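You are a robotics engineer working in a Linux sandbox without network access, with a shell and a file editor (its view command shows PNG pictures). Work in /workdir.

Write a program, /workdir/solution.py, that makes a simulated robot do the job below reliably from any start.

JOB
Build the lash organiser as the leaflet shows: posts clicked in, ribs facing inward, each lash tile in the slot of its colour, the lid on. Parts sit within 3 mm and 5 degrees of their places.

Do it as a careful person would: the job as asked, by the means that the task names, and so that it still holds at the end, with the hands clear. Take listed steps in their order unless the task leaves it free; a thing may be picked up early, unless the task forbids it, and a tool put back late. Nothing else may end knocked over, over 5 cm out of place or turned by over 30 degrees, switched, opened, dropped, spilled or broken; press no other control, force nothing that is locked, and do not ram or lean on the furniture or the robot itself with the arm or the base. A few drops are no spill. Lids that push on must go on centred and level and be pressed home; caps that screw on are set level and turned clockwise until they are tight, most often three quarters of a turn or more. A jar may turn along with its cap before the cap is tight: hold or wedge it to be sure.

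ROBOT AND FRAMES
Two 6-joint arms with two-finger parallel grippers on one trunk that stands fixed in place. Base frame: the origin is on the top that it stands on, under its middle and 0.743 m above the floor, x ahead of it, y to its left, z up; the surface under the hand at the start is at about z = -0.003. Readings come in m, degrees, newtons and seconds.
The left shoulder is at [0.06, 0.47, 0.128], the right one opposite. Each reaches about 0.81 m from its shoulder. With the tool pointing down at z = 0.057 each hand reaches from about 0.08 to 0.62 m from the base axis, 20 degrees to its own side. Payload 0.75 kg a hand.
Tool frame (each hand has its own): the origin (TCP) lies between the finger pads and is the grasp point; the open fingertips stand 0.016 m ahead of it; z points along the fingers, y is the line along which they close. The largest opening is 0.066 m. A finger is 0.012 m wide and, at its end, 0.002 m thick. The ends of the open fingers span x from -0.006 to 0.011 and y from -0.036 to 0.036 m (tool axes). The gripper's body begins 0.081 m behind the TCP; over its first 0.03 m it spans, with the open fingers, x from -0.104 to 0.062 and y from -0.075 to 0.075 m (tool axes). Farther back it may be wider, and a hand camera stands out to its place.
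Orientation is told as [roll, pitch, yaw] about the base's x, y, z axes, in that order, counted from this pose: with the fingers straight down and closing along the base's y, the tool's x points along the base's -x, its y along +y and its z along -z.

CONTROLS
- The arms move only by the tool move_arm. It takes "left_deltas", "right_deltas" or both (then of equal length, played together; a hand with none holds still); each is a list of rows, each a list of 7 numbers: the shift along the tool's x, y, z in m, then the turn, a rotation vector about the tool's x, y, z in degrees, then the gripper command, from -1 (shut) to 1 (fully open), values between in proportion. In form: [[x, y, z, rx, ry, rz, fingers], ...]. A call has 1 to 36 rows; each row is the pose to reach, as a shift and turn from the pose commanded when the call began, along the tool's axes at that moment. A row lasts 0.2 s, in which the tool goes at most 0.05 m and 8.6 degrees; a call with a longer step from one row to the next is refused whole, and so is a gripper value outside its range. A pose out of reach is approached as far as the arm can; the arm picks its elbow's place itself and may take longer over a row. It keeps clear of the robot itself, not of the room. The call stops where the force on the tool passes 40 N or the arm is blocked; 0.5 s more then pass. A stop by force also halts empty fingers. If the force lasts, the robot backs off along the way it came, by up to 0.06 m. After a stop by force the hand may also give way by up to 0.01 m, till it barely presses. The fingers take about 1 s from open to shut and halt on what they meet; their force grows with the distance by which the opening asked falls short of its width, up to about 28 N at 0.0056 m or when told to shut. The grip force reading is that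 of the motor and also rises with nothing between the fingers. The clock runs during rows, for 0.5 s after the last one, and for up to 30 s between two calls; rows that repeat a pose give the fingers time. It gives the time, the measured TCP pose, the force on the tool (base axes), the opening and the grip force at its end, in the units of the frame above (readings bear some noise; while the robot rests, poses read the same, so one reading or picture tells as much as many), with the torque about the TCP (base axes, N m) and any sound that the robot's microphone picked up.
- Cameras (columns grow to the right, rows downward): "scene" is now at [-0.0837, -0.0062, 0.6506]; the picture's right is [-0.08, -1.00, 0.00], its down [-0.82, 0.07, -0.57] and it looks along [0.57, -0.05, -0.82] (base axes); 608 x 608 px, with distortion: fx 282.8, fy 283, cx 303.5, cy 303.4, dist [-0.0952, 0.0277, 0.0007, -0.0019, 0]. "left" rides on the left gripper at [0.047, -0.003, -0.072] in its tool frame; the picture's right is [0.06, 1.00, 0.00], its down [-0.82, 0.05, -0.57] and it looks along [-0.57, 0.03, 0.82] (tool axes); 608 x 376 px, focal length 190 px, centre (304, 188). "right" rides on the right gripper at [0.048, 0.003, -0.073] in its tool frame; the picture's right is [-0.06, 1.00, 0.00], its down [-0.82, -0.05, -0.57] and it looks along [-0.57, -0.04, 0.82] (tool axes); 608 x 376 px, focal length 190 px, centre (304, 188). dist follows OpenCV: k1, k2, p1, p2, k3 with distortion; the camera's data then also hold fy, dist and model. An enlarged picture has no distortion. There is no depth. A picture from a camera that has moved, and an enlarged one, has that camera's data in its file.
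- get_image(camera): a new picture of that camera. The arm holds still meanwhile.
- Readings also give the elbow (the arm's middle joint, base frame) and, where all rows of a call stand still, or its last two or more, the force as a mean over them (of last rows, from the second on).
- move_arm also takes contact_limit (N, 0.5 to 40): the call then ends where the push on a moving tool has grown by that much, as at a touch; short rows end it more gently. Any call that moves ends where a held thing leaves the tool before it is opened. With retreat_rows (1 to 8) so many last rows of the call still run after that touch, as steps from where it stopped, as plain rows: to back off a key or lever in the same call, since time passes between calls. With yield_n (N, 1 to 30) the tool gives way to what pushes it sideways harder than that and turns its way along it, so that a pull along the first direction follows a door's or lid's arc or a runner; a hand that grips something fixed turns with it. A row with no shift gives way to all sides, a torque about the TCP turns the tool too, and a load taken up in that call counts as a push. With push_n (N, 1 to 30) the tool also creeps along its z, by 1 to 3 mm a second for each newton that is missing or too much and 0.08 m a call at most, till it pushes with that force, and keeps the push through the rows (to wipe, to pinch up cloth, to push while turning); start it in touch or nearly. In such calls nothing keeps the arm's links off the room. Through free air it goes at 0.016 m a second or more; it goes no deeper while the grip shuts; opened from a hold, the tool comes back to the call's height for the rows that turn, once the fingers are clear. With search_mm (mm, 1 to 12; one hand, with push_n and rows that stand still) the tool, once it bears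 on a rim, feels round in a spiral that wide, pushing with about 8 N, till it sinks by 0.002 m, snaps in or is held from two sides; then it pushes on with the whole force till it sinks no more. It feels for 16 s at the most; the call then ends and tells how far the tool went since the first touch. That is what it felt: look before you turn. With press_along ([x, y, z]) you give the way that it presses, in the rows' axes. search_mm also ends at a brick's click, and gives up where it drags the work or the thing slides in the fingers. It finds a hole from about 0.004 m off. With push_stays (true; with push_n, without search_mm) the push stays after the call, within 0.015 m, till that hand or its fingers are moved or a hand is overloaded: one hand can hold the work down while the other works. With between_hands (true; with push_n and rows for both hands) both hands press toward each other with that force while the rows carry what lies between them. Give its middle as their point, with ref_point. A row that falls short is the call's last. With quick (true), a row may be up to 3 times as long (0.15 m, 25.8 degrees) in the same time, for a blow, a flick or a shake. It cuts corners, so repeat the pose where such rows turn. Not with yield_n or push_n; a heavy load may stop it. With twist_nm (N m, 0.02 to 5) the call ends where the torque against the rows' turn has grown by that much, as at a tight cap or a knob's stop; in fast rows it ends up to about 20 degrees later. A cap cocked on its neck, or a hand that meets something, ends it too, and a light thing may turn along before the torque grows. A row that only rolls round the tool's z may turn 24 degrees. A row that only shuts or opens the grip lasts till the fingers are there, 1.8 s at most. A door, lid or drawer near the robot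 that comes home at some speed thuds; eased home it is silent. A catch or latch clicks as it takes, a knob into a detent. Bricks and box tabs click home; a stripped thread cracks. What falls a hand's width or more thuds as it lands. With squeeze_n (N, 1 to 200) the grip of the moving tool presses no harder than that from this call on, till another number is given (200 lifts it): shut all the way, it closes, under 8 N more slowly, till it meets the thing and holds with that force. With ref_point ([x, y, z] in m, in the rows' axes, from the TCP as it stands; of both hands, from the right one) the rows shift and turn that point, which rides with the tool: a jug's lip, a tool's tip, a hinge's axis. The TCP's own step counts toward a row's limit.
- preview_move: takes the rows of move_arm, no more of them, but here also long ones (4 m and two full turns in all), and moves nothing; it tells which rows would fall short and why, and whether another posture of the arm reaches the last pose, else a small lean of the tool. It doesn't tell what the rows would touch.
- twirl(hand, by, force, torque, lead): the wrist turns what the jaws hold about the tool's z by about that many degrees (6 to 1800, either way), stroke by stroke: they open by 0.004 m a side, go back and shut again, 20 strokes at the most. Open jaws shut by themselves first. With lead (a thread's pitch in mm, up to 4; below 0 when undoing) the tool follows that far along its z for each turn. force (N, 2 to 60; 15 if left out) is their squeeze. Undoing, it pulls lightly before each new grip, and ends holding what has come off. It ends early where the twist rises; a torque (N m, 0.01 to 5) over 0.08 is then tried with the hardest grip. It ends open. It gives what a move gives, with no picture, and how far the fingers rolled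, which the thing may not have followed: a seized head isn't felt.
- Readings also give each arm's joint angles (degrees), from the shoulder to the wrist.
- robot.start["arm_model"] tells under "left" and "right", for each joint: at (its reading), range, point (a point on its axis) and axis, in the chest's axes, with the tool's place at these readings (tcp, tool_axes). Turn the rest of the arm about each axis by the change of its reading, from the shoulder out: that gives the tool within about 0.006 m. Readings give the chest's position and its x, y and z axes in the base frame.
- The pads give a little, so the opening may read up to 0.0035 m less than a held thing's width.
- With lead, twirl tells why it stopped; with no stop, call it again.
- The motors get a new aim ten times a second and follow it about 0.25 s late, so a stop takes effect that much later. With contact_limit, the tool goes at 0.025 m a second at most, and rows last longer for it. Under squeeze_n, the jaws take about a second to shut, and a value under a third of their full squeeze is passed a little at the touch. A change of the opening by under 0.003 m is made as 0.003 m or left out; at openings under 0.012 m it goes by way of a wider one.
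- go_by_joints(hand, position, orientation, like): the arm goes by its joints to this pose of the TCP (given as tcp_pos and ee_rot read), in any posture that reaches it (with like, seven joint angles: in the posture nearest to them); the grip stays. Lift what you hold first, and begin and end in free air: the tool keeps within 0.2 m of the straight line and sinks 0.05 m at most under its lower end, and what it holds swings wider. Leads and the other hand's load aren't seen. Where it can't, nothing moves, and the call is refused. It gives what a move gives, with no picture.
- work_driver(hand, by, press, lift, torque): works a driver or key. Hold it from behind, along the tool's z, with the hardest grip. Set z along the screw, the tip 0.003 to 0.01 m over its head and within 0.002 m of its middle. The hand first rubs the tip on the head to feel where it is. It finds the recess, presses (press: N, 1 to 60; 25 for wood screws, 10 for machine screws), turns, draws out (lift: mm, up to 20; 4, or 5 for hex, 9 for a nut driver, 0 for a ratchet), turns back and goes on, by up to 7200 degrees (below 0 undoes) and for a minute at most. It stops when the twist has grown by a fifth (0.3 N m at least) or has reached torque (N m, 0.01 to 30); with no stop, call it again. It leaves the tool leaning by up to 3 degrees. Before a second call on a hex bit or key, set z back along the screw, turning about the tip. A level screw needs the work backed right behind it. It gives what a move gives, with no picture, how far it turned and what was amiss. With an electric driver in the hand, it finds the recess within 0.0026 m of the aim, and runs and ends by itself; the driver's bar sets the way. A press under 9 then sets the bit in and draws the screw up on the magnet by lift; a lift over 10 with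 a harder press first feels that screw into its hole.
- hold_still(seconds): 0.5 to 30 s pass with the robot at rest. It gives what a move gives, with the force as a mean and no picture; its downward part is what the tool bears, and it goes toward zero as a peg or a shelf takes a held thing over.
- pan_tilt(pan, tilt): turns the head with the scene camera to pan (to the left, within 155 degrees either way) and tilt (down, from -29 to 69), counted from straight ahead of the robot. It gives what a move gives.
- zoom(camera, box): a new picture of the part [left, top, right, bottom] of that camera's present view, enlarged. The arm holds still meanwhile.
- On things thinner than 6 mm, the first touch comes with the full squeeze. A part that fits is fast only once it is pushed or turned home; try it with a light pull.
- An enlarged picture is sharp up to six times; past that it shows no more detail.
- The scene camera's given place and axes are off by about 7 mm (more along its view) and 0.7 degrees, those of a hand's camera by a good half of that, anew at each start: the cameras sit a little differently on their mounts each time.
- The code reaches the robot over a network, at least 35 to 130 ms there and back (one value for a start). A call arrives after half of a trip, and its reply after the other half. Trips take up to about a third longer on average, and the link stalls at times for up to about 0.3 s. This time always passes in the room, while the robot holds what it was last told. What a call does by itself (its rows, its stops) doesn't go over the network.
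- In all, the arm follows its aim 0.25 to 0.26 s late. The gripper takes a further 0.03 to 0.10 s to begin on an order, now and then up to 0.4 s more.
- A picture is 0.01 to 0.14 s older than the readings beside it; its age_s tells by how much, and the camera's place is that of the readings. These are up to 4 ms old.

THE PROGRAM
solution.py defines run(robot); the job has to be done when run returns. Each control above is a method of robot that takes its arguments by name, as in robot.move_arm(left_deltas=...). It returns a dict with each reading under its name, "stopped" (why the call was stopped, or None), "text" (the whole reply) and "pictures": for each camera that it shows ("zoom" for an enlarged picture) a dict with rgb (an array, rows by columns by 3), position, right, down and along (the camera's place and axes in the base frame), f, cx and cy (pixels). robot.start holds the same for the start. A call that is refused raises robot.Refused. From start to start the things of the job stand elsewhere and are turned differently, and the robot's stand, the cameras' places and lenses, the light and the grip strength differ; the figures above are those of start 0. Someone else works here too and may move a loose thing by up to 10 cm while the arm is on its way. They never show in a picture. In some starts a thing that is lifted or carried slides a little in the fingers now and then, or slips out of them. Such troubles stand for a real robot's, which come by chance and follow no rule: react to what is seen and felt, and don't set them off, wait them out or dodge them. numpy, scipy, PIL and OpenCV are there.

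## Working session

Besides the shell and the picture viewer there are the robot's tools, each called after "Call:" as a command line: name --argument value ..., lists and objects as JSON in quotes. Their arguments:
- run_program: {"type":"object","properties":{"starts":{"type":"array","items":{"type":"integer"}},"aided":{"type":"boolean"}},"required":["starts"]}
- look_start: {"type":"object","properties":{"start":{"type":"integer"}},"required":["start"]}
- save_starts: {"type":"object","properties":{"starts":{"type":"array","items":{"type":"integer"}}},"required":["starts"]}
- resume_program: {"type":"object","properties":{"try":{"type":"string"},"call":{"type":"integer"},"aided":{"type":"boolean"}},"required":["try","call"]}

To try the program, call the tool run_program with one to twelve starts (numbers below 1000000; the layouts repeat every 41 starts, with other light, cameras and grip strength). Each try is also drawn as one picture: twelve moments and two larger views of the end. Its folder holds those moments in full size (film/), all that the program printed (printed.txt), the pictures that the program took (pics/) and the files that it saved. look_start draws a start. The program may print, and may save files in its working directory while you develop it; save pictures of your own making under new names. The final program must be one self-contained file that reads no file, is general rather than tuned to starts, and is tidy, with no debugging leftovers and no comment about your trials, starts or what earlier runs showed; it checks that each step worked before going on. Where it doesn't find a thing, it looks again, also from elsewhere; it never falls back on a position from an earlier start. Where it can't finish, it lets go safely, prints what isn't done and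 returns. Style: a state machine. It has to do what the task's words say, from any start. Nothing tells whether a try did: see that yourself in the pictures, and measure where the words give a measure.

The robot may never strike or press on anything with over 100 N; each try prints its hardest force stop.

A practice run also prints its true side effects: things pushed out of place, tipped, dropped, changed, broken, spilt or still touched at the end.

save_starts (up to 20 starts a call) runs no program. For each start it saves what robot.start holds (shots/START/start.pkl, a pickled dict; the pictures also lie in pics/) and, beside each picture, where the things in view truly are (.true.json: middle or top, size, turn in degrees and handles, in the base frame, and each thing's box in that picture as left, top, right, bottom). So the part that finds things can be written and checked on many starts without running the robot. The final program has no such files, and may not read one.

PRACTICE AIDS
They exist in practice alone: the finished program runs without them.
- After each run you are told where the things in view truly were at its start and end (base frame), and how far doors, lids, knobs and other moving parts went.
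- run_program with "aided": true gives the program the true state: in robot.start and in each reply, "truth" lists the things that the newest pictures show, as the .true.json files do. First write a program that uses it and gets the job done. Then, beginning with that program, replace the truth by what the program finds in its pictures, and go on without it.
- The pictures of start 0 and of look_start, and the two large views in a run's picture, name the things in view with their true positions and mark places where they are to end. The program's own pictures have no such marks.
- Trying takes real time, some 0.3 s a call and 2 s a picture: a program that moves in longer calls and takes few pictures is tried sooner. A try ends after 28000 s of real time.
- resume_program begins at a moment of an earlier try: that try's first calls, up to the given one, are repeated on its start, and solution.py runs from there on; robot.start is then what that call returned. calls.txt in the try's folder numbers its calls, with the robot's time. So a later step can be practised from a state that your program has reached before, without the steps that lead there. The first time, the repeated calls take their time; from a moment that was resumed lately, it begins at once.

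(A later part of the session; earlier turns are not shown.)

View /workdir/v/a.jpg

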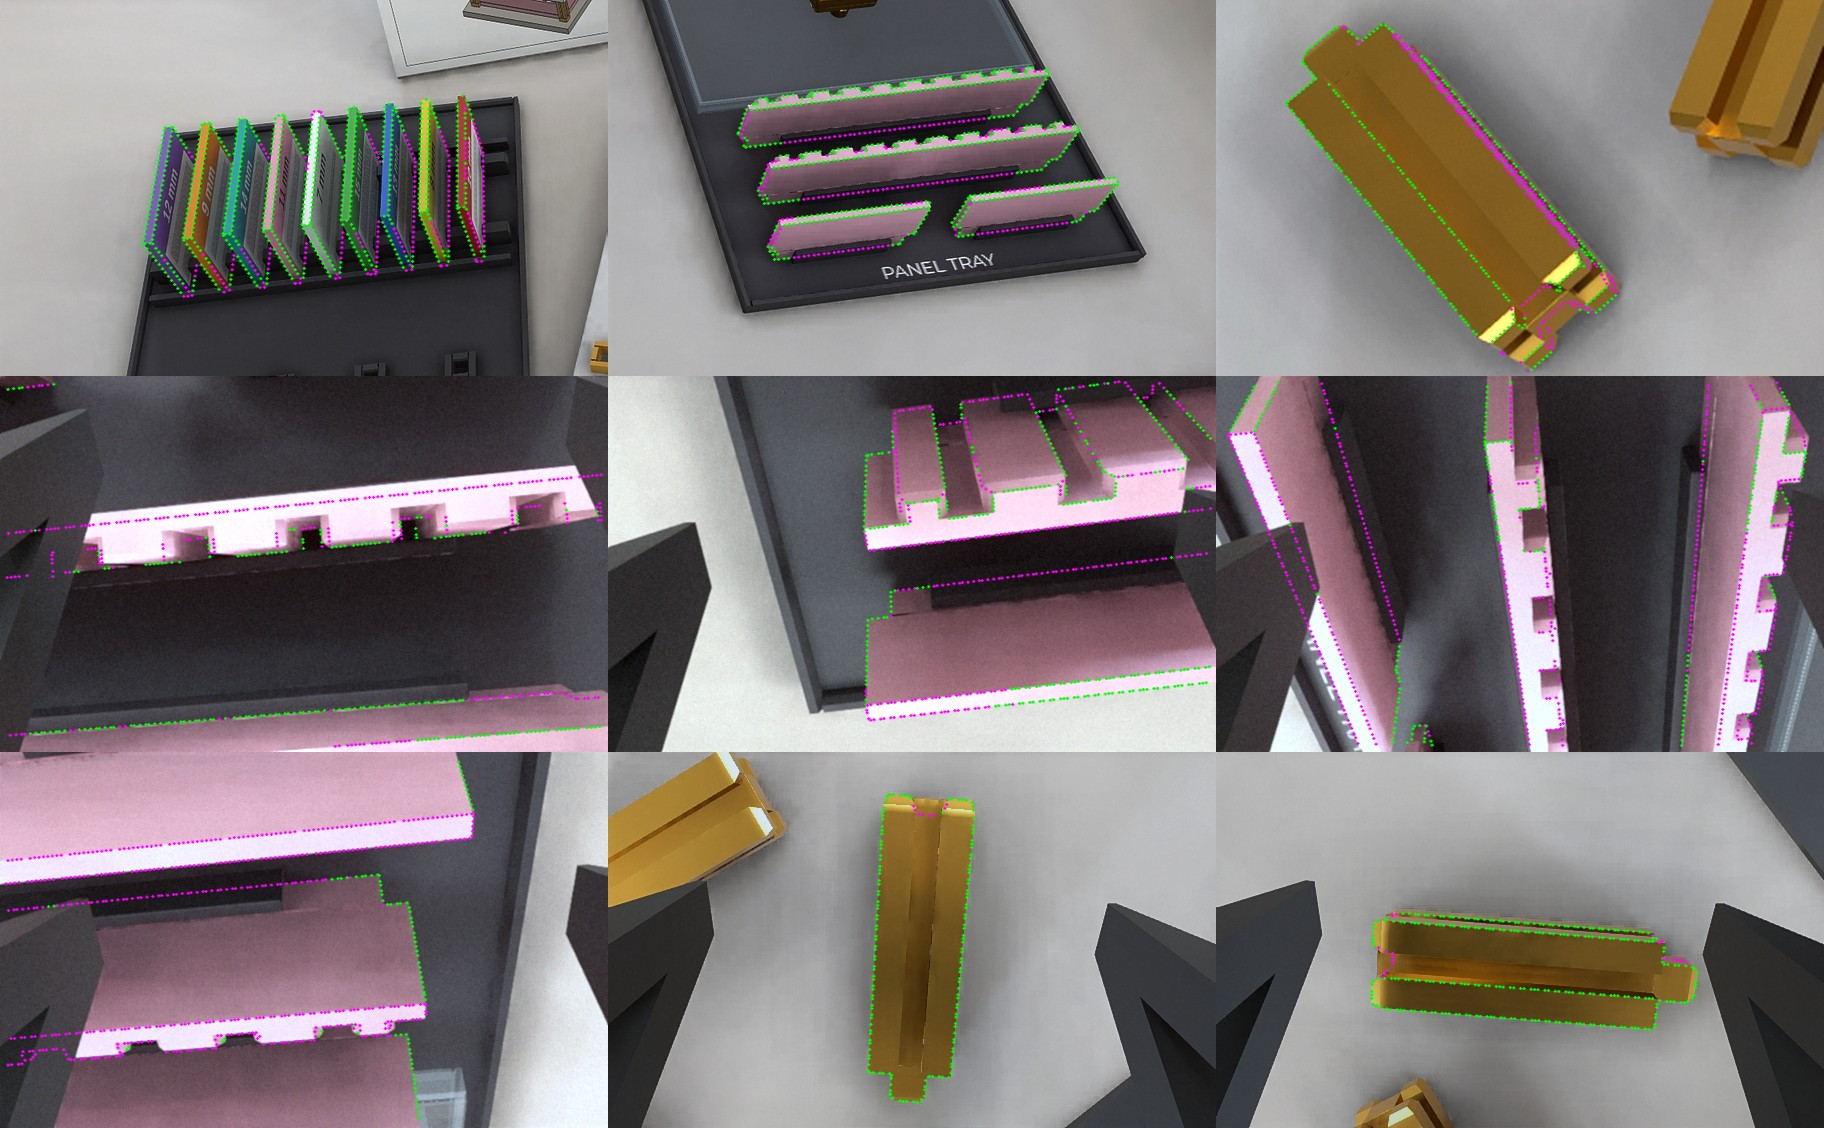

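```bash
cd /workdir && ls -la . src exp runs
```

```text
.:
total 52
drwxr-xr-x  9 agent agent 4096 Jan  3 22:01 .
drwxr-xr-x 22 root  root  4096 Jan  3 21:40 ..
drwxr-xr-x  2 agent agent 4096 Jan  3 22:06 exp
-rw-r--r--  1 agent agent  714 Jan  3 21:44 mont.py
drwxr-xr-x  2 agent agent 4096 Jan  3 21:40 pics
drwxr-xr-x 16 agent agent 4096 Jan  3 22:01 runs
drwxr-xr-x 22 agent agent 4096 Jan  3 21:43 shots
-rw-r--r--  1 agent agent 6050 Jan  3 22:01 solution.py
drwxr-xr-x  2 agent agent 4096 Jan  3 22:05 src
drwxr-xr-x  3 agent agent 4096 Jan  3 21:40 start0
drwxr-xr-x  2 agent agent 4096 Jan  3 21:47 v

exp:
total 60
drwxr-xr-x 2 agent agent  4096 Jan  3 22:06 .
drwxr-xr-x 9 agent agent  4096 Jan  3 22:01 ..
-rw-r--r-- 1 agent agent  3093 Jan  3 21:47 an1.py
-rw-r--r-- 1 agent agent  1059 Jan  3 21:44 base.py
-rw-r--r-- 1 agent agent  3312 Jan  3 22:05 dev.py
-rw-r--r-- 1 agent agent  1496 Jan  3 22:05 dims1.py
-rw-r--r-- 1 agent agent 23722 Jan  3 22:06 dims2.pkl
-rw-r--r-- 1 agent agent  3249 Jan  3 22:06 dims2.py
-rw-r--r-- 1 agent agent  1366 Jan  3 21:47 kin.py
-rw-r--r-- 1 agent agent  1561 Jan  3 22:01 mini.py

runs:
total 64
drwxr-xr-x 16 agent agent 4096 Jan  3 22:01 .
drwxr-xr-x  9 agent agent 4096 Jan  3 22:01 ..
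drwxr-xr-x  4 agent agent 4096 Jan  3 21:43 002_start0
drwxr-xr-x  4 agent agent 4096 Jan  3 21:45 003_start0
drwxr-xr-x  4 agent agent 4096 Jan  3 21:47 004_start0
drwxr-xr-x  4 agent agent 4096 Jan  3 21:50 005_start0
drwxr-xr-x  4 agent agent 4096 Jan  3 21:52 006_start0
drwxr-xr-x  4 agent agent 4096 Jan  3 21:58 007_start0
drwxr-xr-x  4 agent agent 4096 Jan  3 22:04 008_start0
drwxr-xr-x  4 agent agent 4096 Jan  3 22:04 008_start1
drwxr-xr-x  4 agent agent 4096 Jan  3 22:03 008_start12
drwxr-xr-x  4 agent agent 4096 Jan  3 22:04 008_start15
drwxr-xr-x  4 agent agent 4096 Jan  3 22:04 008_start18
drwxr-xr-x  4 agent agent 4096 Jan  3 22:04 008_start3
drwxr-xr-x  4 agent agent 4096 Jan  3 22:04 008_start6
drwxr-xr-x  4 agent agent 4096 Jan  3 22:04 008_start8

src:
total 32
drwxr-xr-x 2 agent agent  4096 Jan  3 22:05 .
drwxr-xr-x 9 agent agent  4096 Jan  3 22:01 ..
-rw-r--r-- 1 agent agent  2056 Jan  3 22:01 00_head.py
-rw-r--r-- 1 agent agent  4049 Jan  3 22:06 10_shapes.py
-rw-r--r-- 1 agent agent 13003 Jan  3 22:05 20_vision.py
```

```bash
cd /workdir && cat src/00_head.py src/10_shapes.py src/20_vision.py
```

```text
"""Builds the lash organiser: posts, side panels, end panels, lash tiles, lid.

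The arms are soft and their readings are off by millimetres and degrees, so every grip and
every fit is steered by sight: solid models of the parts are fitted to the edges in the
pictures, and each fit also teaches a model of the arm's error.
"""
import itertools

import cv2
import numpy as np
from scipy import ndimage
from scipy.spatial import ConvexHull
from scipy.spatial.transform import Rotation

MM = 0.001
DEG = np.pi / 180
UP = np.array([0.0, 0.0, 1.0])


class Setback(Exception):
    """A step did not work out and may be tried again."""


# ---------------------------------------------------------------- poses

DOWNWARD = np.diag([-1.0, 1.0, -1.0, 1.0])


def pose(rotation, position):
    T = np.eye(4)
    T[:3, :3], T[:3, 3] = rotation, position
    return T


def shift(x=0.0, y=0.0, z=0.0):
    return pose(np.eye(3), (x, y, z))


def twist(v):
    """The pose given by a shift and a rotation vector."""
    return pose(cv2.Rodrigues(np.array(v[3:], float))[0], v[:3])


def untwist(T):
    return np.r_[T[:3, 3], Rotation.from_matrix(T[:3, :3]).as_rotvec()]


def turn(x=0.0, y=0.0, z=0.0):
    return twist((0, 0, 0, x, y, z))


def inverse(T):
    return pose(T[:3, :3].T, -T[:3, :3].T @ T[:3, 3])


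def apply(T, points):
    return np.asarray(points, float) @ T[:3, :3].T + T[:3, 3]


def yaw_of(T):
    return np.arctan2(T[1, 0], T[0, 0])


def wrap(angle, period=2 * np.pi):
    return (angle + period / 2) % period - period / 2


def norm(v):
    return np.linalg.norm(v, axis=-1)


def unit(v):
    return v / np.maximum(norm(v), 1e-12)[..., None]


def adjoint(T):
    """Turns a small twist in the frame T into the same twist in T's parent frame."""
    R = T[:3, :3]
    return np.block([[R, np.cross(T[:3, 3], R.T).T], [np.zeros((3, 3)), R]])


def spread(mm, degrees):
    """Covariance of a small twist, from its deviations along and about the three axes."""
    return np.diag(np.r_[np.ones(3) * mm * MM, np.ones(3) * degrees * DEG] ** 2)


# ---------------------------------------------------------------- solid models (mm)

COLOURS = ["white", "yellow", "orange", "red", "pink", "purple", "blue", "teal", "green"]

# What each material looks like against the table's grey:
# hue and its half width (degrees), least and most saturation, least and most brightness.
LOOKS = {
    "nothing": (0, 180, -1, 2, -1, 9), "robot": (0, 180, -1, 2, -1, 9),
    "finger": (0, 180, -1, 0.4, -1, 0.6), "tray": (0, 180, -1, 0.4, -1, 0.62),
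    "marble": (0, 180, -1, 0.2, 0.5, 9), "glass": (0, 180, -1, 2, -1, 9),
    "gold": (38, 20, 0.42, 2, -1, 9), "panel": (335, 25, 0.1, 0.6, 0.2, 9),
    "white": (0, 180, -1, 0.2, 0.45, 9), "yellow": (52, 12, 0.4, 2, 0.15, 9),
    "orange": (24, 11, 0.4, 2, 0.15, 9), "red": (356, 14, 0.5, 2, 0.12, 9),
    "pink": (330, 20, 0.15, 0.6, 0.2, 9), "purple": (268, 22, 0.3, 2, 0.12, 9),
    "blue": (221, 17, 0.35, 2, 0.12, 9), "teal": (187, 18, 0.35, 2, 0.12, 9),
    "green": (122, 30, 0.3, 2, 0.12, 9),
}
MATERIALS = list(LOOKS)
NOTHING, ROBOT, FINGER = 0, 1, 2


def box(material, x, y, z):
    return material, list(itertools.product(x, y, z))


def tapered(material, *levels):
    """A convex solid through rectangles (x range, y range, z)."""
    return material, [p for x, y, z in levels for p in itertools.product(x, y, [z])]


def span(half, middle=0.0):
    return middle - half, middle + half


def moved(solids, x=0.0, y=0.0, z=0.0, yaw=0.0):
    return [(material, apply(shift(x, y, z) @ turn(z=yaw), corners)) for material, corners in solids]


def fourfold(solid):
    return [moved([solid], yaw=k * np.pi / 2)[0] for k in range(4)]


class Shape:
    """A union of convex solids, with points strung along their edges."""

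    FACES = 14

    def __init__(self, solids, step=0.7):
        self.material = np.array([MATERIALS.index(material) for material, _ in solids])
        self.corners = [np.array(corners, float) * MM for _, corners in solids]
        self.bounds = np.array([list(itertools.product(*zip(c.min(0), c.max(0)))) for c in self.corners])
        self.planes = np.tile([0.0, 0.0, 0.0, -1.0], (len(solids), self.FACES, 1))
        ends, count = [], 0
        for planes, corners, (material, _) in zip(self.planes, self.corners, solids):
            faces = np.unique(np.round(ConvexHull(corners).equations, 7), axis=0)[:self.FACES]
            planes[:len(faces)] = faces
            on = np.abs(corners @ faces[:, :3].T + faces[:, 3]) < 1e-6
            ends += [(count + i, count + j) for i, j in itertools.combinations(range(len(corners)), 2)
                     if (on[i] & on[j]).sum() >= 2 and material not in ("marble", "robot")]
            count += len(corners)
        self.ends = np.array(ends, int).reshape(-1, 2)
        a, b = np.vstack(self.corners)[self.ends.T]
        pieces = np.maximum((norm(b - a) / (step * MM)).astype(int), 1)
        self.edge = np.repeat(np.arange(len(pieces)), pieces)
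        self.share = np.concatenate([[]] + [(np.arange(n) + 0.5) / n for n in pieces])
        self.points = a[self.edge] + self.share[:, None] * (b - a)[self.edge]
        self.steps = ((b - a) / pieces[:, None])[self.edge]

    def distance(self, points):
        """Rough distance of each point from the shape, negative inside."""
        faces = self.planes.reshape(-1, 4)
        heights = (points @ faces[:, :3].T + faces[:, 3]).reshape(len(points), *self.planes.shape[:2])
        return heights.max(2).min(1)


class Frame:
    """A pose that hangs on a parent; with a shape it is a body."""

    def __init__(self, T, parent=None, shape=None, name=""):
        self.T, self.parent, self.shape, self.name = T, parent, shape, name

    @property
    def world(self):
        return self.T if self.parent is None else self.parent.world @ self.T

    def rides_on(self, other):
        return self is other or (self.parent is not None and self.parent.rides_on(other))

    def hang_on(self, parent):
        self.T = self.world if parent is None else inverse(parent.world) @ self.world
        self.parent = parent


# ---------------------------------------------------------------- seeing

def likeness(colour, material):
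    """How well colours (relative to the table's) match the materials, from 0 to 1."""
    hsv = cv2.cvtColor(np.float32(colour).reshape(1, -1, 3), cv2.COLOR_RGB2HSV).reshape(np.shape(colour))
    hue, width, s_low, s_high, v_low, v_high = np.moveaxis(np.float32(list(LOOKS.values()))[material], -1, 0)
    h, s, v = np.moveaxis(hsv, -1, 0)
    misses = [(np.abs(wrap(h - hue, 360)) - width) / 10, (s_low - s) / (0.3 * np.abs(s_low) + 0.02),
              (s - s_high) / 0.12, (v_low - v) / 0.12, (v - v_high) / 0.15]
    return np.clip(1 - np.max(misses, axis=0), 0, 1)


class View:
    """An undistorted picture and the frame of the camera that took it."""

    def __init__(self, picture, camera, grey):
        self.colour = picture["rgb"].astype(np.float32) / np.float32(grey)
        self.f, self.centre = picture["f"], np.array([picture["cx"], picture["cy"]]) - 0.5
        self.size = np.array(self.colour.shape[1::-1])
        self.camera = camera

    def pixels(self, local):
        return self.f * local[..., :2] / np.maximum(local[..., 2:], 1e-4) + self.centre

    def project(self, points):
        return self.pixels(apply(inverse(self.camera.world), points))

    def rays(self, pixels):
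        return np.c_[(np.reshape(pixels, (-1, 2)) - self.centre) / self.f, np.ones(np.size(pixels) // 2)]

    def on_level(self, pixels, z):
        """Where the pixels' rays meet the level z."""
        T = self.camera.world
        rays = self.rays(pixels) @ T[:3, :3].T
        return T[:3, 3] + rays * ((z - T[2, 3]) / np.minimum(rays[:, 2], -1e-3))[:, None]

    def inside(self, pixels, margin=0):
        return np.all((pixels >= margin) & (pixels <= self.size - 1 - margin), axis=-1)

    def sample(self, pixels, image=None):
        """Values of the picture at a grid of pixels."""
        return cv2.remap(self.colour if image is None else image, np.float32(pixels), None,
                         cv2.INTER_LINEAR, borderMode=cv2.BORDER_REPLICATE)

    def mask(self, material):
        return likeness(cv2.GaussianBlur(self.colour, (0, 0), 0.7), MATERIALS.index(material))

    def cast(self, pixels, bodies):
        """For each pixel the depth, body, material and face normal that the models predict."""
        rays = self.rays(pixels)
        depth, normal = np.full(len(rays), 9.0), np.zeros((len(rays), 3))
        owner, material = np.full(len(rays), -1), np.zeros(len(rays), int)
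        to_camera = inverse(self.camera.world)
        for number, body in enumerate(bodies):
            T, shape = to_camera @ body.world, body.shape
            bounds = apply(T, shape.bounds)
            outline = self.pixels(bounds)
            low, high = outline.min(1), outline.max(1)
            solids = np.flatnonzero((bounds[..., 2].max(1) > 0) & np.all((high > 0) & (low < self.size), axis=1)
                                    & (shape.material != MATERIALS.index("glass")))
            u, v = pixels[:, :1], pixels[:, 1:]
            ray, solid = np.nonzero((u >= low[solids, 0]) & (u <= high[solids, 0])
                                    & (v >= low[solids, 1]) & (v <= high[solids, 1]))
            if not len(ray):
                continue
            solid = solids[solid]
            normals = shape.planes[..., :3] @ T[:3, :3].T
            heights = normals @ T[:3, 3] - shape.planes[..., 3]
            slope = np.einsum("nkj,nj->nk", normals[solid], rays[ray]) + 1e-12
            reach = heights[solid] / slope
            entries = np.where(slope < 0, reach, -np.inf)
            face, entry = entries.argmax(1), entries.max(1)
            hits = np.flatnonzero((entry > 0.005) & (entry < np.where(slope > 0, reach, np.inf).min(1))
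                                  & (entry < depth[ray]))
            hits = hits[np.argsort(-entry[hits])]
            depth[ray[hits]], owner[ray[hits]] = entry[hits], number
            material[ray[hits]] = shape.material[solid[hits]]
            normal[ray[hits]] = normals[solid[hits], face[hits]]
        return depth, owner, material, normal


class Edges:
    """Points on the visible model edges in one view, and the picture's edges beside them."""

    def __init__(self, view, bodies, tracked, spacing):
        self.view, self.bodies = view, bodies
        to_camera = inverse(view.camera.world)
        found = []
        for number, body in enumerate(bodies):
            if body not in tracked:
                continue
            T = to_camera @ body.world
            local = apply(T, body.shape.points)
            index = np.flatnonzero((local[:, 2] > 0.02) & view.inside(view.pixels(local), 5))
            local = local[index]
            along = view.pixels(local + body.shape.steps[index] @ T[:3, :3].T) - view.pixels(local)
            kept = np.flatnonzero(np.diff(np.cumsum(np.r_[0, norm(along)]) // spacing))
            found.append(np.c_[local[kept], unit(along[kept]), np.full(len(kept), number), index[kept]])
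        found = np.vstack(found)
        pixels, across = view.pixels(found[:, :3]), found[:, 4:2:-1] * [1, -1]
        offsets = np.array([-2.5, -0.1, 0.1, 2.5])
        probes = (pixels + offsets[:, None, None] * across).reshape(-1, 2)
        depth, owner, material, normal = (a.reshape(4, len(found), *a.shape[1:]) for a in view.cast(probes, bodies))
        gap = (depth[1:3] - found[:, 2]) / (found[:, 2] / view.f + 0.05 * MM)
        own = (np.abs(gap) < 1.5) & (owner[1:3] == found[:, 5])
        alike = np.sum(normal[:-1] * normal[1:], axis=2)
        outline = material[1] != material[2]
        crease = ((alike[1] < 0.5) | (np.abs(depth[1] - depth[2]) > 8 * MM)) & (alike[0] > 0.98) & (alike[2] > 0.98)
        hidden = (material == ROBOT).any(0) | ((material[1:3] == FINGER) & ~own).any(0)
        kept = (own.any(0) & (gap.min(0) > -1.5) & (outline | crease) & ~hidden
                & (material[0] == material[1]) & (material[2] == material[3]))
        flip = ~own[0] | (own[1] & (material[2] > material[1]))
        self.local, self.pixels = found[kept, :3], pixels[kept]
        self.across = np.where(flip[:, None], -across, across)[kept]
        self.owner, self.index = found[kept, 5].astype(int), found[kept, 6].astype(int)
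        self.inner = np.where(flip, material[2], material[1])[kept]
        self.outer = np.where(flip, material[1], material[2])[kept]

    def slopes(self, frame):
        """How far each point moves across its edge (pixels) for a small twist of the frame."""
        camera, T = self.view.camera.world, frame.world
        push = np.c_[self.across, -np.sum(self.across * self.local[:, :2], 1) / self.local[:, 2]]
        push = (push * self.view.f / self.local[:, 2:]) @ camera[:3, :3].T @ T[:3, :3]
        sign = np.array([body.rides_on(frame) for body in self.bodies], float) - self.view.camera.rides_on(frame)
        return sign[self.owner, None] * np.c_[push, np.cross(apply(inverse(T) @ camera, self.local), push)]

    def search(self, reach):
        """For each point and each offset across its edge: the nearest picture edge and its worth."""
        if not len(self.pixels):
            return np.zeros((2, 0, 2 * reach + 1))
        offsets = np.arange(-reach - 4, reach + 5)
        grid = self.pixels[:, None] + offsets[:, None] * self.across[:, None]
        along = self.across[:, None, ::-1] * [1, -1]
        profile = np.mean([self.view.sample(grid + k * along) for k in (-3, -1.5, 0, 1.5, 3)], axis=0)
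        profile = ndimage.gaussian_filter1d(profile, 0.7, axis=1)
        change = (profile[:, 4:-2] - profile[:, 2:-4])
        light = change.mean(2)
        strength = np.sqrt(light ** 2 + 2 * np.sum((change - light[..., None]) ** 2, axis=2))
        before, here, after = strength[:, :-2], strength[:, 1:-1], strength[:, 2:]
        inner, outer = (profile[:, 1:-7] + profile[:, 2:-6]) / 2, (profile[:, 6:-2] + profile[:, 7:-1]) / 2
        is_inner, stays_inner = likeness(inner, self.inner[:, None]), likeness(outer, self.inner[:, None])
        is_outer = likeness(outer, self.outer[:, None]) * (self.outer != NOTHING)[:, None]
        fits = np.where((self.inner == self.outer)[:, None], 0.5 * stays_inner,
                        np.maximum(1 - stays_inner, 0.5 * is_outer))
        contrast = here / (0.025 + 0.04 * profile[:, 4:-4].mean(2))
        worth = contrast ** 2 / (1 + contrast ** 2) * (0.1 + 0.9 * is_inner) * (0.1 + 0.9 * fits)
        peak = (here > before) & (here >= after) & self.view.inside(grid[:, 4:-4], 2)
        peak &= (worth > 0.12) & (here > 0.35 * ndimage.maximum_filter1d(here, 9, axis=1))
        place = offsets[4:-4] + 0.5 * (after - before) / np.maximum(2 * here - before - after, 1e-6)
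        column = np.arange(2 * reach + 1)
        left = np.maximum.accumulate(np.where(peak, column, -999), axis=1)
        right = np.minimum.accumulate(np.where(peak, column, 999)[:, ::-1], axis=1)[:, ::-1]
        nearest = np.clip(np.where(column - left <= right - column, left, right), 0, 2 * reach)
        return np.array([np.take_along_axis(a * peak, nearest, axis=1) for a in (place, worth)])


class Fit:
    """Moves the free frames, within their covariances, till the models' edges meet the pictures'."""

    NOISE = 1.5

    def __init__(self, views, bodies, tracked, free, starts=40):
        self.frames = list(free)
        self.priors = [frame.T for frame in self.frames]
        self.roots = []
        for covariance in free.values():
            values, vectors = np.linalg.eigh(covariance)
            self.roots.append((vectors * np.sqrt(np.abs(values)))[:, values > 1e-14])
        self.cuts = np.cumsum([root.shape[1] for root in self.roots])
        state = np.zeros(self.cuts[-1])
        for stage in range(4):
            self.edges = [Edges(view, bodies, tracked, 5 if stage else 9) for view in views]
            J = np.vstack([np.hstack([edges.slopes(frame) @ root for frame, root in zip(self.frames, self.roots)])
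                           for edges in self.edges])
            doubt = np.percentile(norm(J), 80) if len(J) and not stage else 0.0
            reach = int(min(8 + 3 * doubt, 110))
            places, worths = np.concatenate([edges.search(reach) for edges in self.edges], axis=1)
            guesses = np.zeros((1, len(state)))
            if doubt > 1.2:
                guesses = np.random.default_rng(0).normal(size=(starts, len(state)))
                guesses *= np.linspace(0, 1.5, starts)[:, None] ** 0.5
            widths = np.geomspace(max(0.8 * doubt, 3), 1.3, 14) if not stage else np.geomspace(3 / stage, 0.9, 6)
            step = self.settle(J, places, worths, state, guesses, widths)
            state = state + step
            for frame, prior, root, part in zip(self.frames, self.priors, self.roots, np.split(state, self.cuts)):
                frame.T = prior @ twist(root @ part)
            if stage and np.abs(J @ step).max(initial=0) < 1.5:
                break
        self.slopes, self.surprise = J, norm(state)

    def settle(self, J, places, worths, state, guesses, widths):
        """Runs robust least squares from every guess and returns the step that ends best."""
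        reach, rows = places.shape[1] // 2, np.arange(len(J))
        outer = (J[:, :, None] * J[:, None]).reshape(len(J), len(state) ** 2)
        for width in widths:
            offset = guesses @ J.T
            column = np.clip(np.rint(offset).astype(int) + reach, 0, 2 * reach)
            miss, worth = places[rows, column] - offset, worths[rows, column]
            agreement = worth * np.exp(-0.5 * (miss / width) ** 2)
            weight = agreement / (self.NOISE * max(width, 1)) ** 2
            hessian = (weight @ outer).reshape(-1, len(state), len(state)) + np.eye(len(state))
            guesses = guesses + np.linalg.solve(hessian, ((weight * miss) @ J - state - guesses)[..., None])[..., 0]
        scores = agreement.sum(1) - np.sum((state + guesses) ** 2, axis=1)
        best = scores.argmax()
        self.score, self.miss, self.agreement = scores[best], miss[best], agreement[best]
        self.posterior = np.linalg.inv(hessian[best])
        return guesses[best]

    def covariance(self, frame):
        k = self.frames.index(frame)
        part = slice(self.cuts[k] - self.roots[k].shape[1], self.cuts[k])
        return self.roots[k] @ self.posterior[part, part] @ self.roots[k].T

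    def support(self, bodies=None, view=None):
        """The share of the bodies' visible edges that the pictures bear out."""
        weight = np.concatenate([np.array([bodies is None or body in bodies for body in edges.bodies])[edges.owner]
                                 * np.where(edges.inner == edges.outer, 0.3, 1) * (view in (None, edges.view))
                                 for edges in self.edges])
        return weight @ ((self.agreement > 0.05) & (np.abs(self.miss) < 1.5)) / (weight.sum() + 4)

    def undo(self):
        for frame, prior in zip(self.frames, self.priors):
            frame.T = prior
```

```bash
cd /workdir && cat exp/base.py exp/kin.py exp/mini.py exp/dev.py exp/dims2.py; cat mont.py
```

```text
import numpy as np, pickle, time
from scipy.spatial.transform import Rotation as Rot
R0=np.diag([-1.,1,-1])
def pose(R,p):
    T=np.eye(4);T[:3,:3]=R;T[:3,3]=p;return T
def rpy2R(a): return Rot.from_euler('xyz',a,degrees=True).as_matrix()@R0
def R2rpy(R): return Rot.from_matrix(R@R0).as_euler('xyz',degrees=True)
def tcp(r,h): return pose(rpy2R(r[h+'_ee_rot']),r[h+'_tcp_pos'])
class Log:
    def __init__(s,robot): s.r=robot; s.log=[]; s.start=robot.start; s.Refused=robot.Refused
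    def __getattr__(s,n):
        def f(**k):
            r=getattr(s.r,n)(**k)
            q={a:b for a,b in r.items() if a!='pictures'}
            q['pictures']={c:{a:b for a,b in p.items() if a!='rgb'} for c,p in r.get('pictures',{}).items()}
            s.log.append((n,k,q)); pickle.dump(s.log,open('log.pkl','wb'))
            return r
        return f
def show(r,h,tag=''):
    print(tag,r['time'],r[h+'_tcp_pos'],r[h+'_ee_rot'],r[h+'_force'],r[h+'_opening'],r[h+'_grip_force'],r[h+'_joint angles'],r['stopped'],[ (k,r[k]) for k in r if 'sound' in k or 'heard' in k])
SH={'left':np.array([0.06,0.47,0.128]),'right':np.array([0.06,-0.47,0.128])}
SG={'left':-1,'right':1}
L1,A1,L2,L3=0.30585,np.radians(11.23),0.3,0.1997
def rz(a): c,s=np.cos(a),np.sin(a); return np.array([[c,-s,0],[s,c,0],[0,0,1.]])
def ry(a): c,s=np.cos(a),np.sin(a); return np.array([[c,0,s],[0,1.,0],[-s,0,c]])
def rx(a): c,s=np.cos(a),np.sin(a); return np.array([[1.,0,0],[0,c,-s],[0,s,c]])
def q6(r,h):
    q=np.radians(r[h+'_joint angles']); q=q[[0,1,3,4,5,6]]; q[[0,3,5]]*=SG[h]; return q
def fk(q,h):
    R1=rz(q[0]); p1=SH[h]
    p2=p1+R1@ry(q[1]+A1)@[0,0,L1]
    R3=R1@ry(q[1]+q[2]); p3=p2+R3@[0,0,L2]
    R4=R3@rz(q[3]); R5=R4@ry(q[4]); R6=R5@rz(q[5]); p=p3+R6@[0,0,L3]
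    ax=[R1[:,2],R1[:,1],R1[:,1],R3[:,2],R4[:,1],R5[:,2]]; pt=[p1,p1,p2,p3,p3,p3]
    J=np.array([np.r_[np.cross(a,p-o),a] for a,o in zip(ax,pt)]).T
    return pose(R6,p),J,p2
def diff(A,B): return np.r_[A[:3,3]-B[:3,3],Rot.from_matrix(A[:3,:3]@B[:3,:3].T).as_rotvec()]
def ikn(T,q,h):
    q=q.copy()
    for i in range(20):
        F,J,_=fk(q,h); q+=np.linalg.solve(J.T@J+1e-8*np.eye(6),J.T@diff(T,F))
    return q
def qfine(r,h):
    from scipy.optimize import least_squares
    q0=q6(r,h); T=tcp(r,h)
    def f(q):
        F,J,e=fk(q,h); d=diff(F,T)
        return np.r_[np.degrees(q-q0)/0.03,d[:3]/1e-4,np.degrees(d[3:])/0.03,(e-r[h+'_elbow'])/1e-4]
    return least_squares(f,q0).x
LIM=np.radians([[-175,175],[-104,70],[2,178],[-175,175],[-105,126],[-175,175]])
def ik(T,h):
    w=T[:3,3]-L3*T[:3,2]-SH[h]; r=np.hypot(w[0],w[1]); c=(w@w-L1*L1-L2*L2)/(2*L1*L2)
    if c>0.88: return None
    e=np.arccos(c); q1=np.arctan2(w[1],w[0]); q2=np.arctan2(r,w[2])-np.arctan2(L2*np.sin(e),L1+L2*np.cos(e))-A1; q3=e+A1
    M=(rz(q1)@ry(q2+q3)).T@T[:3,:3]
    q=np.array([q1,q2,q3,np.arctan2(M[1,2],M[0,2]),np.arccos(M[2,2]),np.arctan2(M[2,1],-M[2,0])])
    return q if np.all((q>LIM[:,0]+0.05)&(q<LIM[:,1]-0.05)) else None
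class A:
    def __init__(s,robot,h,p):
        s.r=robot;s.h=h;s.g=1
        s.last=robot.go_by_joints(hand=h,position=p,orientation=[0,0,0]); s.C=pose(R0,p); s.qc=ik(s.C,h)
    def toq(s,q,hold=0):
        n=int(np.ceil(max(np.abs(q-s.qc)[:3].max()/np.radians(3),np.abs(q-s.qc).sum()/np.radians(8),1)))
        qs=[s.qc+(q-s.qc)*i/n for i in range(1,n+1)]+[q]*hold
        for k in range(0,len(qs),36):
            rows=[]
            for x in qs[k:k+36]:
                T=fk(x,s.h)[0]; d=np.linalg.inv(s.C)@T
                rows.append(list(map(float,np.r_[d[:3,3],Rot.from_matrix(d[:3,:3]).as_rotvec(degrees=True),s.g])))
            s.last=s.r.move_arm(**{s.h+'_deltas':rows}); s.C=T
            if s.last['stopped']: print(s.last['stopped']); s.C=tcp(s.last,s.h); s.qc=q6(s.last,s.h); return
        s.qc=q
def proj(p,X):
    d=np.array(X)-p['position']; x,y=d@p['right']/(d@p['along']),d@p['down']/(d@p['along']); r=x*x+y*y; k=1+p['dist'][0]*r+p['dist'][1]*r*r
    return np.array([p['cx']+p['f']*x*k,p['cy']+p['f']*y*k])
import glob,json,pickle,sys,time,os
for _f in sorted(glob.glob('/workdir/src/*.py')): exec(compile(open(_f).read(),_f,'exec'))
np.set_printoptions(precision=2,suppress=True,linewidth=200)
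def loadpic(f):
    p=json.load(open(f[:-4]+'.json')); p={k:(np.array(v) if isinstance(v,list) else v) for k,v in p.items()}
    p['rgb']=cv2.imread(f)[...,::-1].copy(); return p
def campose(p):
    u,_,vt=np.linalg.svd(np.c_[p['right'],p['down'],p['along']]); return pose(u@vt,p['position'])
def greyof(rgb):
    a=rgb.reshape(-1,3)[::7].astype(float); mx,mn=a.max(1),a.min(1)
    k=(mx-mn<0.35*mx)&(mx>95)&(mx<250)
    return np.median(a[k],0) if k.sum()>50 else np.array([170.,160,150])
def draw(fit,k=0,sc=1):
    e=fit.edges[k]; im=np.clip(e.view.colour*170,0,255).astype(np.uint8)[...,::-1].copy()
    im=cv2.resize(im,None,fx=sc,fy=sc,interpolation=cv2.INTER_CUBIC)
    o=sum(len(x.pixels) for x in fit.edges[:k]); ok=(fit.agreement[o:]>0.05)&(abs(fit.miss[o:])<1.5)
    for i,(b,j) in enumerate(zip(e.owner,e.index)):
        B=e.bodies[b]; p=(e.view.project(apply(B.world,B.shape.points[j]))+0.5)*sc-0.5
        cv2.circle(im,tuple(np.rint(np.clip(p,-999,9999)*8).astype(int)),7,(0,255,0) if ok[i] else (255,0,255),-1,cv2.LINE_AA,3)
    return im
def sheet(ims,cols,name='a'):
    W=max(i.shape[1] for i in ims); rows=[]
    for r in range(0,len(ims),cols):
        row=np.zeros((max(i.shape[0] for i in ims[r:r+cols]),W*cols,3),np.uint8)
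        for k,i in enumerate(ims[r:r+cols]): row[:i.shape[0],k*W:k*W+i.shape[1]]=i
        rows.append(row)
    cv2.imwrite(f'/workdir/v/{name}.jpg',np.vstack(rows),[1,90])
def runlog(d):
    """list of (call,args,reply,picture or None,last reading)"""
    log=pickle.load(open(d+'/log.pkl','rb')); fs=[f for f in sorted(glob.glob(d+'/pics/*.png')) if '/000_' not in f]; out=[]; last=None
    for n,k,r in log:
        if 'time' in r: last=r
        out.append((n,k,r,fs.pop(0) if r['pictures'] else None,last))
    return out
def dimstep(fits,build,D,names,sig=1.5):
    """Gauss-Newton step on dimensions D[names]; build(D) -> {body name: solids}"""
    V=lambda D:{k:np.vstack([np.array(c,float) for _,c in s])*MM for k,s in build(D).items()}
    V0=V(D); dV=[]
    for n in names:
        V1=V({**D,n:D[n]+0.01}); dV.append({k:(V1[k]-V0[k])/0.01 for k in V0})
    H=np.eye(len(names))/sig**2; g=np.zeros(len(names))
    for fit in fits:
        K=[]
        for e in fit.edges:
            k=np.zeros((len(e.owner),len(names)))
            for b in set(e.owner):
                B=e.bodies[b]; m=e.owner==b
                if B.name not in V0: continue
                push=np.c_[e.across,-np.sum(e.across*e.local[:,:2],1)/e.local[:,2]]*e.view.f/e.local[:,2:]
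                push=(push@e.view.camera.world[:3,:3].T@B.world[:3,:3])[m]
                en=B.shape.ends[B.shape.edge[e.index[m]]]; t=B.shape.share[e.index[m]][:,None]
                for j,d in enumerate(dV): k[m,j]=np.sum(push*(d[B.name][en[:,0]]*(1-t)+d[B.name][en[:,1]]*t),1)
            K.append(k)
        K=np.vstack(K); w=fit.agreement/1.5**2; J=fit.slopes
        A=(K.T*w)@J; H+=(K.T*w)@K-A@fit.posterior@A.T; g+=(K.T*w)@fit.miss
    C=np.linalg.inv(H); s=C@g
    for n,x in zip(names,s): D[n]=round(D[n]+x,3)
    print(' '.join(f'{n}={D[n]:.2f}({np.sqrt(C[i,i]):.2f})' for i,n in enumerate(names)))
exec(open('/workdir/exp/dev.py').read())
D=dict(tl=47,tt=2.5,th=64, pl=97.5,pt=2,ph=42,nl=92,nh=10.5,sw=3.1,sc=4.3,sd=3,rh=7,re=90,rb=0.01,el=45.5,en=40,
  g=2.6,o=9,H=58,c=3,a=3.8,b=7.8,k=4.5,hk=55,p=4.2,pz=9,pc=3.2,pd=2, kx=18,ky=6,k0=24,k1=36)
def build(D):
    d=type('d',(),D)
    side=[box('panel',span(d.pl),span(d.pt),(d.nh,d.ph)),box('panel',span(d.nl),span(d.pt),(0,d.nh+1))]
    for k in range(-5,5):
        lo=(k*20+d.sw,k*20+d.sc) if k>-5 else (-d.re,-d.re+d.sc-d.sw); hi=(k*20+20-d.sw,k*20+20-d.sc) if k<4 else (d.re,d.re-d.sc+d.sw)
        side.append(tapered('panel',((lo[0],hi[0]),(0,d.rh),d.rb),((lo[0],hi[0]),(0,d.rh),d.ph-d.sd),((lo[1],hi[1]),(0,d.rh),d.ph)))
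    post=fourfold(tapered('gold',((d.g,d.o),(d.g,d.o),0),((d.g,d.o),(d.g,d.o),d.H-d.c),((d.a,d.b),(d.a,d.b),d.H)))+[box('gold',span(d.k),span(d.k),(0,d.hk)),tapered('gold',(span(d.pc),span(d.pc),-d.pz),(span(d.p),span(d.p),d.pd-d.pz),(span(d.p),span(d.p),1))]
    return {'side':side,'end':[box('panel',span(d.el),span(d.pt),(d.nh,d.ph)),box('panel',span(d.en),span(d.pt),(0,d.nh+1))],'post':post,
       'lid':[box('gold',span(d.kx),span(d.ky),(d.k0,d.k1))],
       **{c:[box(c,span(d.tl),span(d.tt),(0,d.th))] for c in COLOURS}}
def view(f):
    p=loadpic(f); return View(p,Frame(campose(p)),greyof(p['rgb']))
def truth(s): return json.load(open(f'shots/{s}/pics/000_scene.true.json'))['things']
jobs=[]
def things(s,key):
    out=[]
    for t in truth(s):
        if key in t['name']:
            n={'ribbed':'side'}.get(t['name'].split()[0],t['name'].split()[0]); T=shift(*t['centre'][:2],t['foot_top_z'][0])@turn(z=t['yaw']*DEG)
            out.append(Frame(T@shift(0,-0.0025*(n=='side')),name=n))
    return out
for s in (0,1,3,6,8,12,15,18):
    Z=[x[3] for x in runlog(f'runs/008_start{s}') if x[0]=='zoom']
    jobs.append(([view(Z[1])],things(s,'tile'),spread(8,0.7)))
    jobs.append(([view(Z[2])],things(s,'panel'),spread(8,0.7)))
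P='runs/006_start0/pics/'
for a,b in (('002_right','003_zoom'),('005_right','006_zoom'),('009_right','010_zoom'),('012_right','013_zoom')):
    v,w=view(P+a+'.png'),view(P+b+'.png'); w=View(loadpic(P+b+'.png'),v.camera,greyof(loadpic(P+a+'.png')['rgb'])); jobs.append(([v,w],things(0,'panel'),spread(5,2)))
for a,b in (('028_left','029_zoom'),('031_left','032_zoom')):
    v,w=view(P+a+'.png'),view(P+b+'.png'); w.camera=v.camera; jobs.append(([v,w],[Frame(shift(.127,.304,.006)@turn(z=44*DEG)@turn(y=-np.pi/2)@shift(z=-.0245),name='post')],spread(6,2)))
jobs.append(([view('runs/002_start0/pics/013_zoom.png')],[Frame(jobs[-1][1][0].T,name='post')],spread(8,0.7)))
for it in range(5):
    sh={k:Shape(v) for k,v in build(D).items()}; fits=[]
    for vs,bs,cov in jobs:
        for b in bs: b.shape=sh[b.name]
        if it==0: Fit(vs[:1],bs,bs,{vs[0].camera:cov},300)
        fits.append(Fit(vs,bs,bs,{vs[0].camera:spread(1,0.5),**{b:spread(0.4,0.4) for b in bs}},10))
    dimstep(fits,build,D,[k for k in D if k not in ('tl','ph','o','kx','ky','k0','k1')],0.5)
print([round(f.support(),2) for f in fits])
sheet([draw(fits[0])[:376],draw(fits[1])[200:576],draw(fits[-1])[130:506]]+[draw(f,1) for f in fits[-7:-1]],3)
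pickle.dump([([v.camera.T for v in vs],[b.T for b in bs]) for vs,bs,_ in jobs],open('exp/dims2.pkl','wb'))
import sys,cv2,numpy as np,os
# usage: mont.py out cols scale files...
out,cols,sc=sys.argv[1],int(sys.argv[2]),float(sys.argv[3])
ims=[]
for f in sys.argv[4:]:
    im=cv2.imread(f); im=cv2.resize(im,None,fx=sc,fy=sc,interpolation=cv2.INTER_AREA if sc<1 else cv2.INTER_CUBIC)
    cv2.putText(im,os.path.basename(f)[:-4],(3,14),0,0.45,(0,255,255),1); ims.append(im)
H=max(i.shape[0] for i in ims);W=max(i.shape[1] for i in ims)
rows=[]
for r in range(0,len(ims),cols):
    h=max(i.shape[0] for i in ims[r:r+cols])
    row=np.zeros((h,W*cols,3),np.uint8)
    for k,i in enumerate(ims[r:r+cols]): row[:i.shape[0],k*W:k*W+i.shape[1]]=i
    rows.append(row)
cv2.imwrite('/workdir/v/'+out+'.jpg',np.vstack(rows),[1,92])
```

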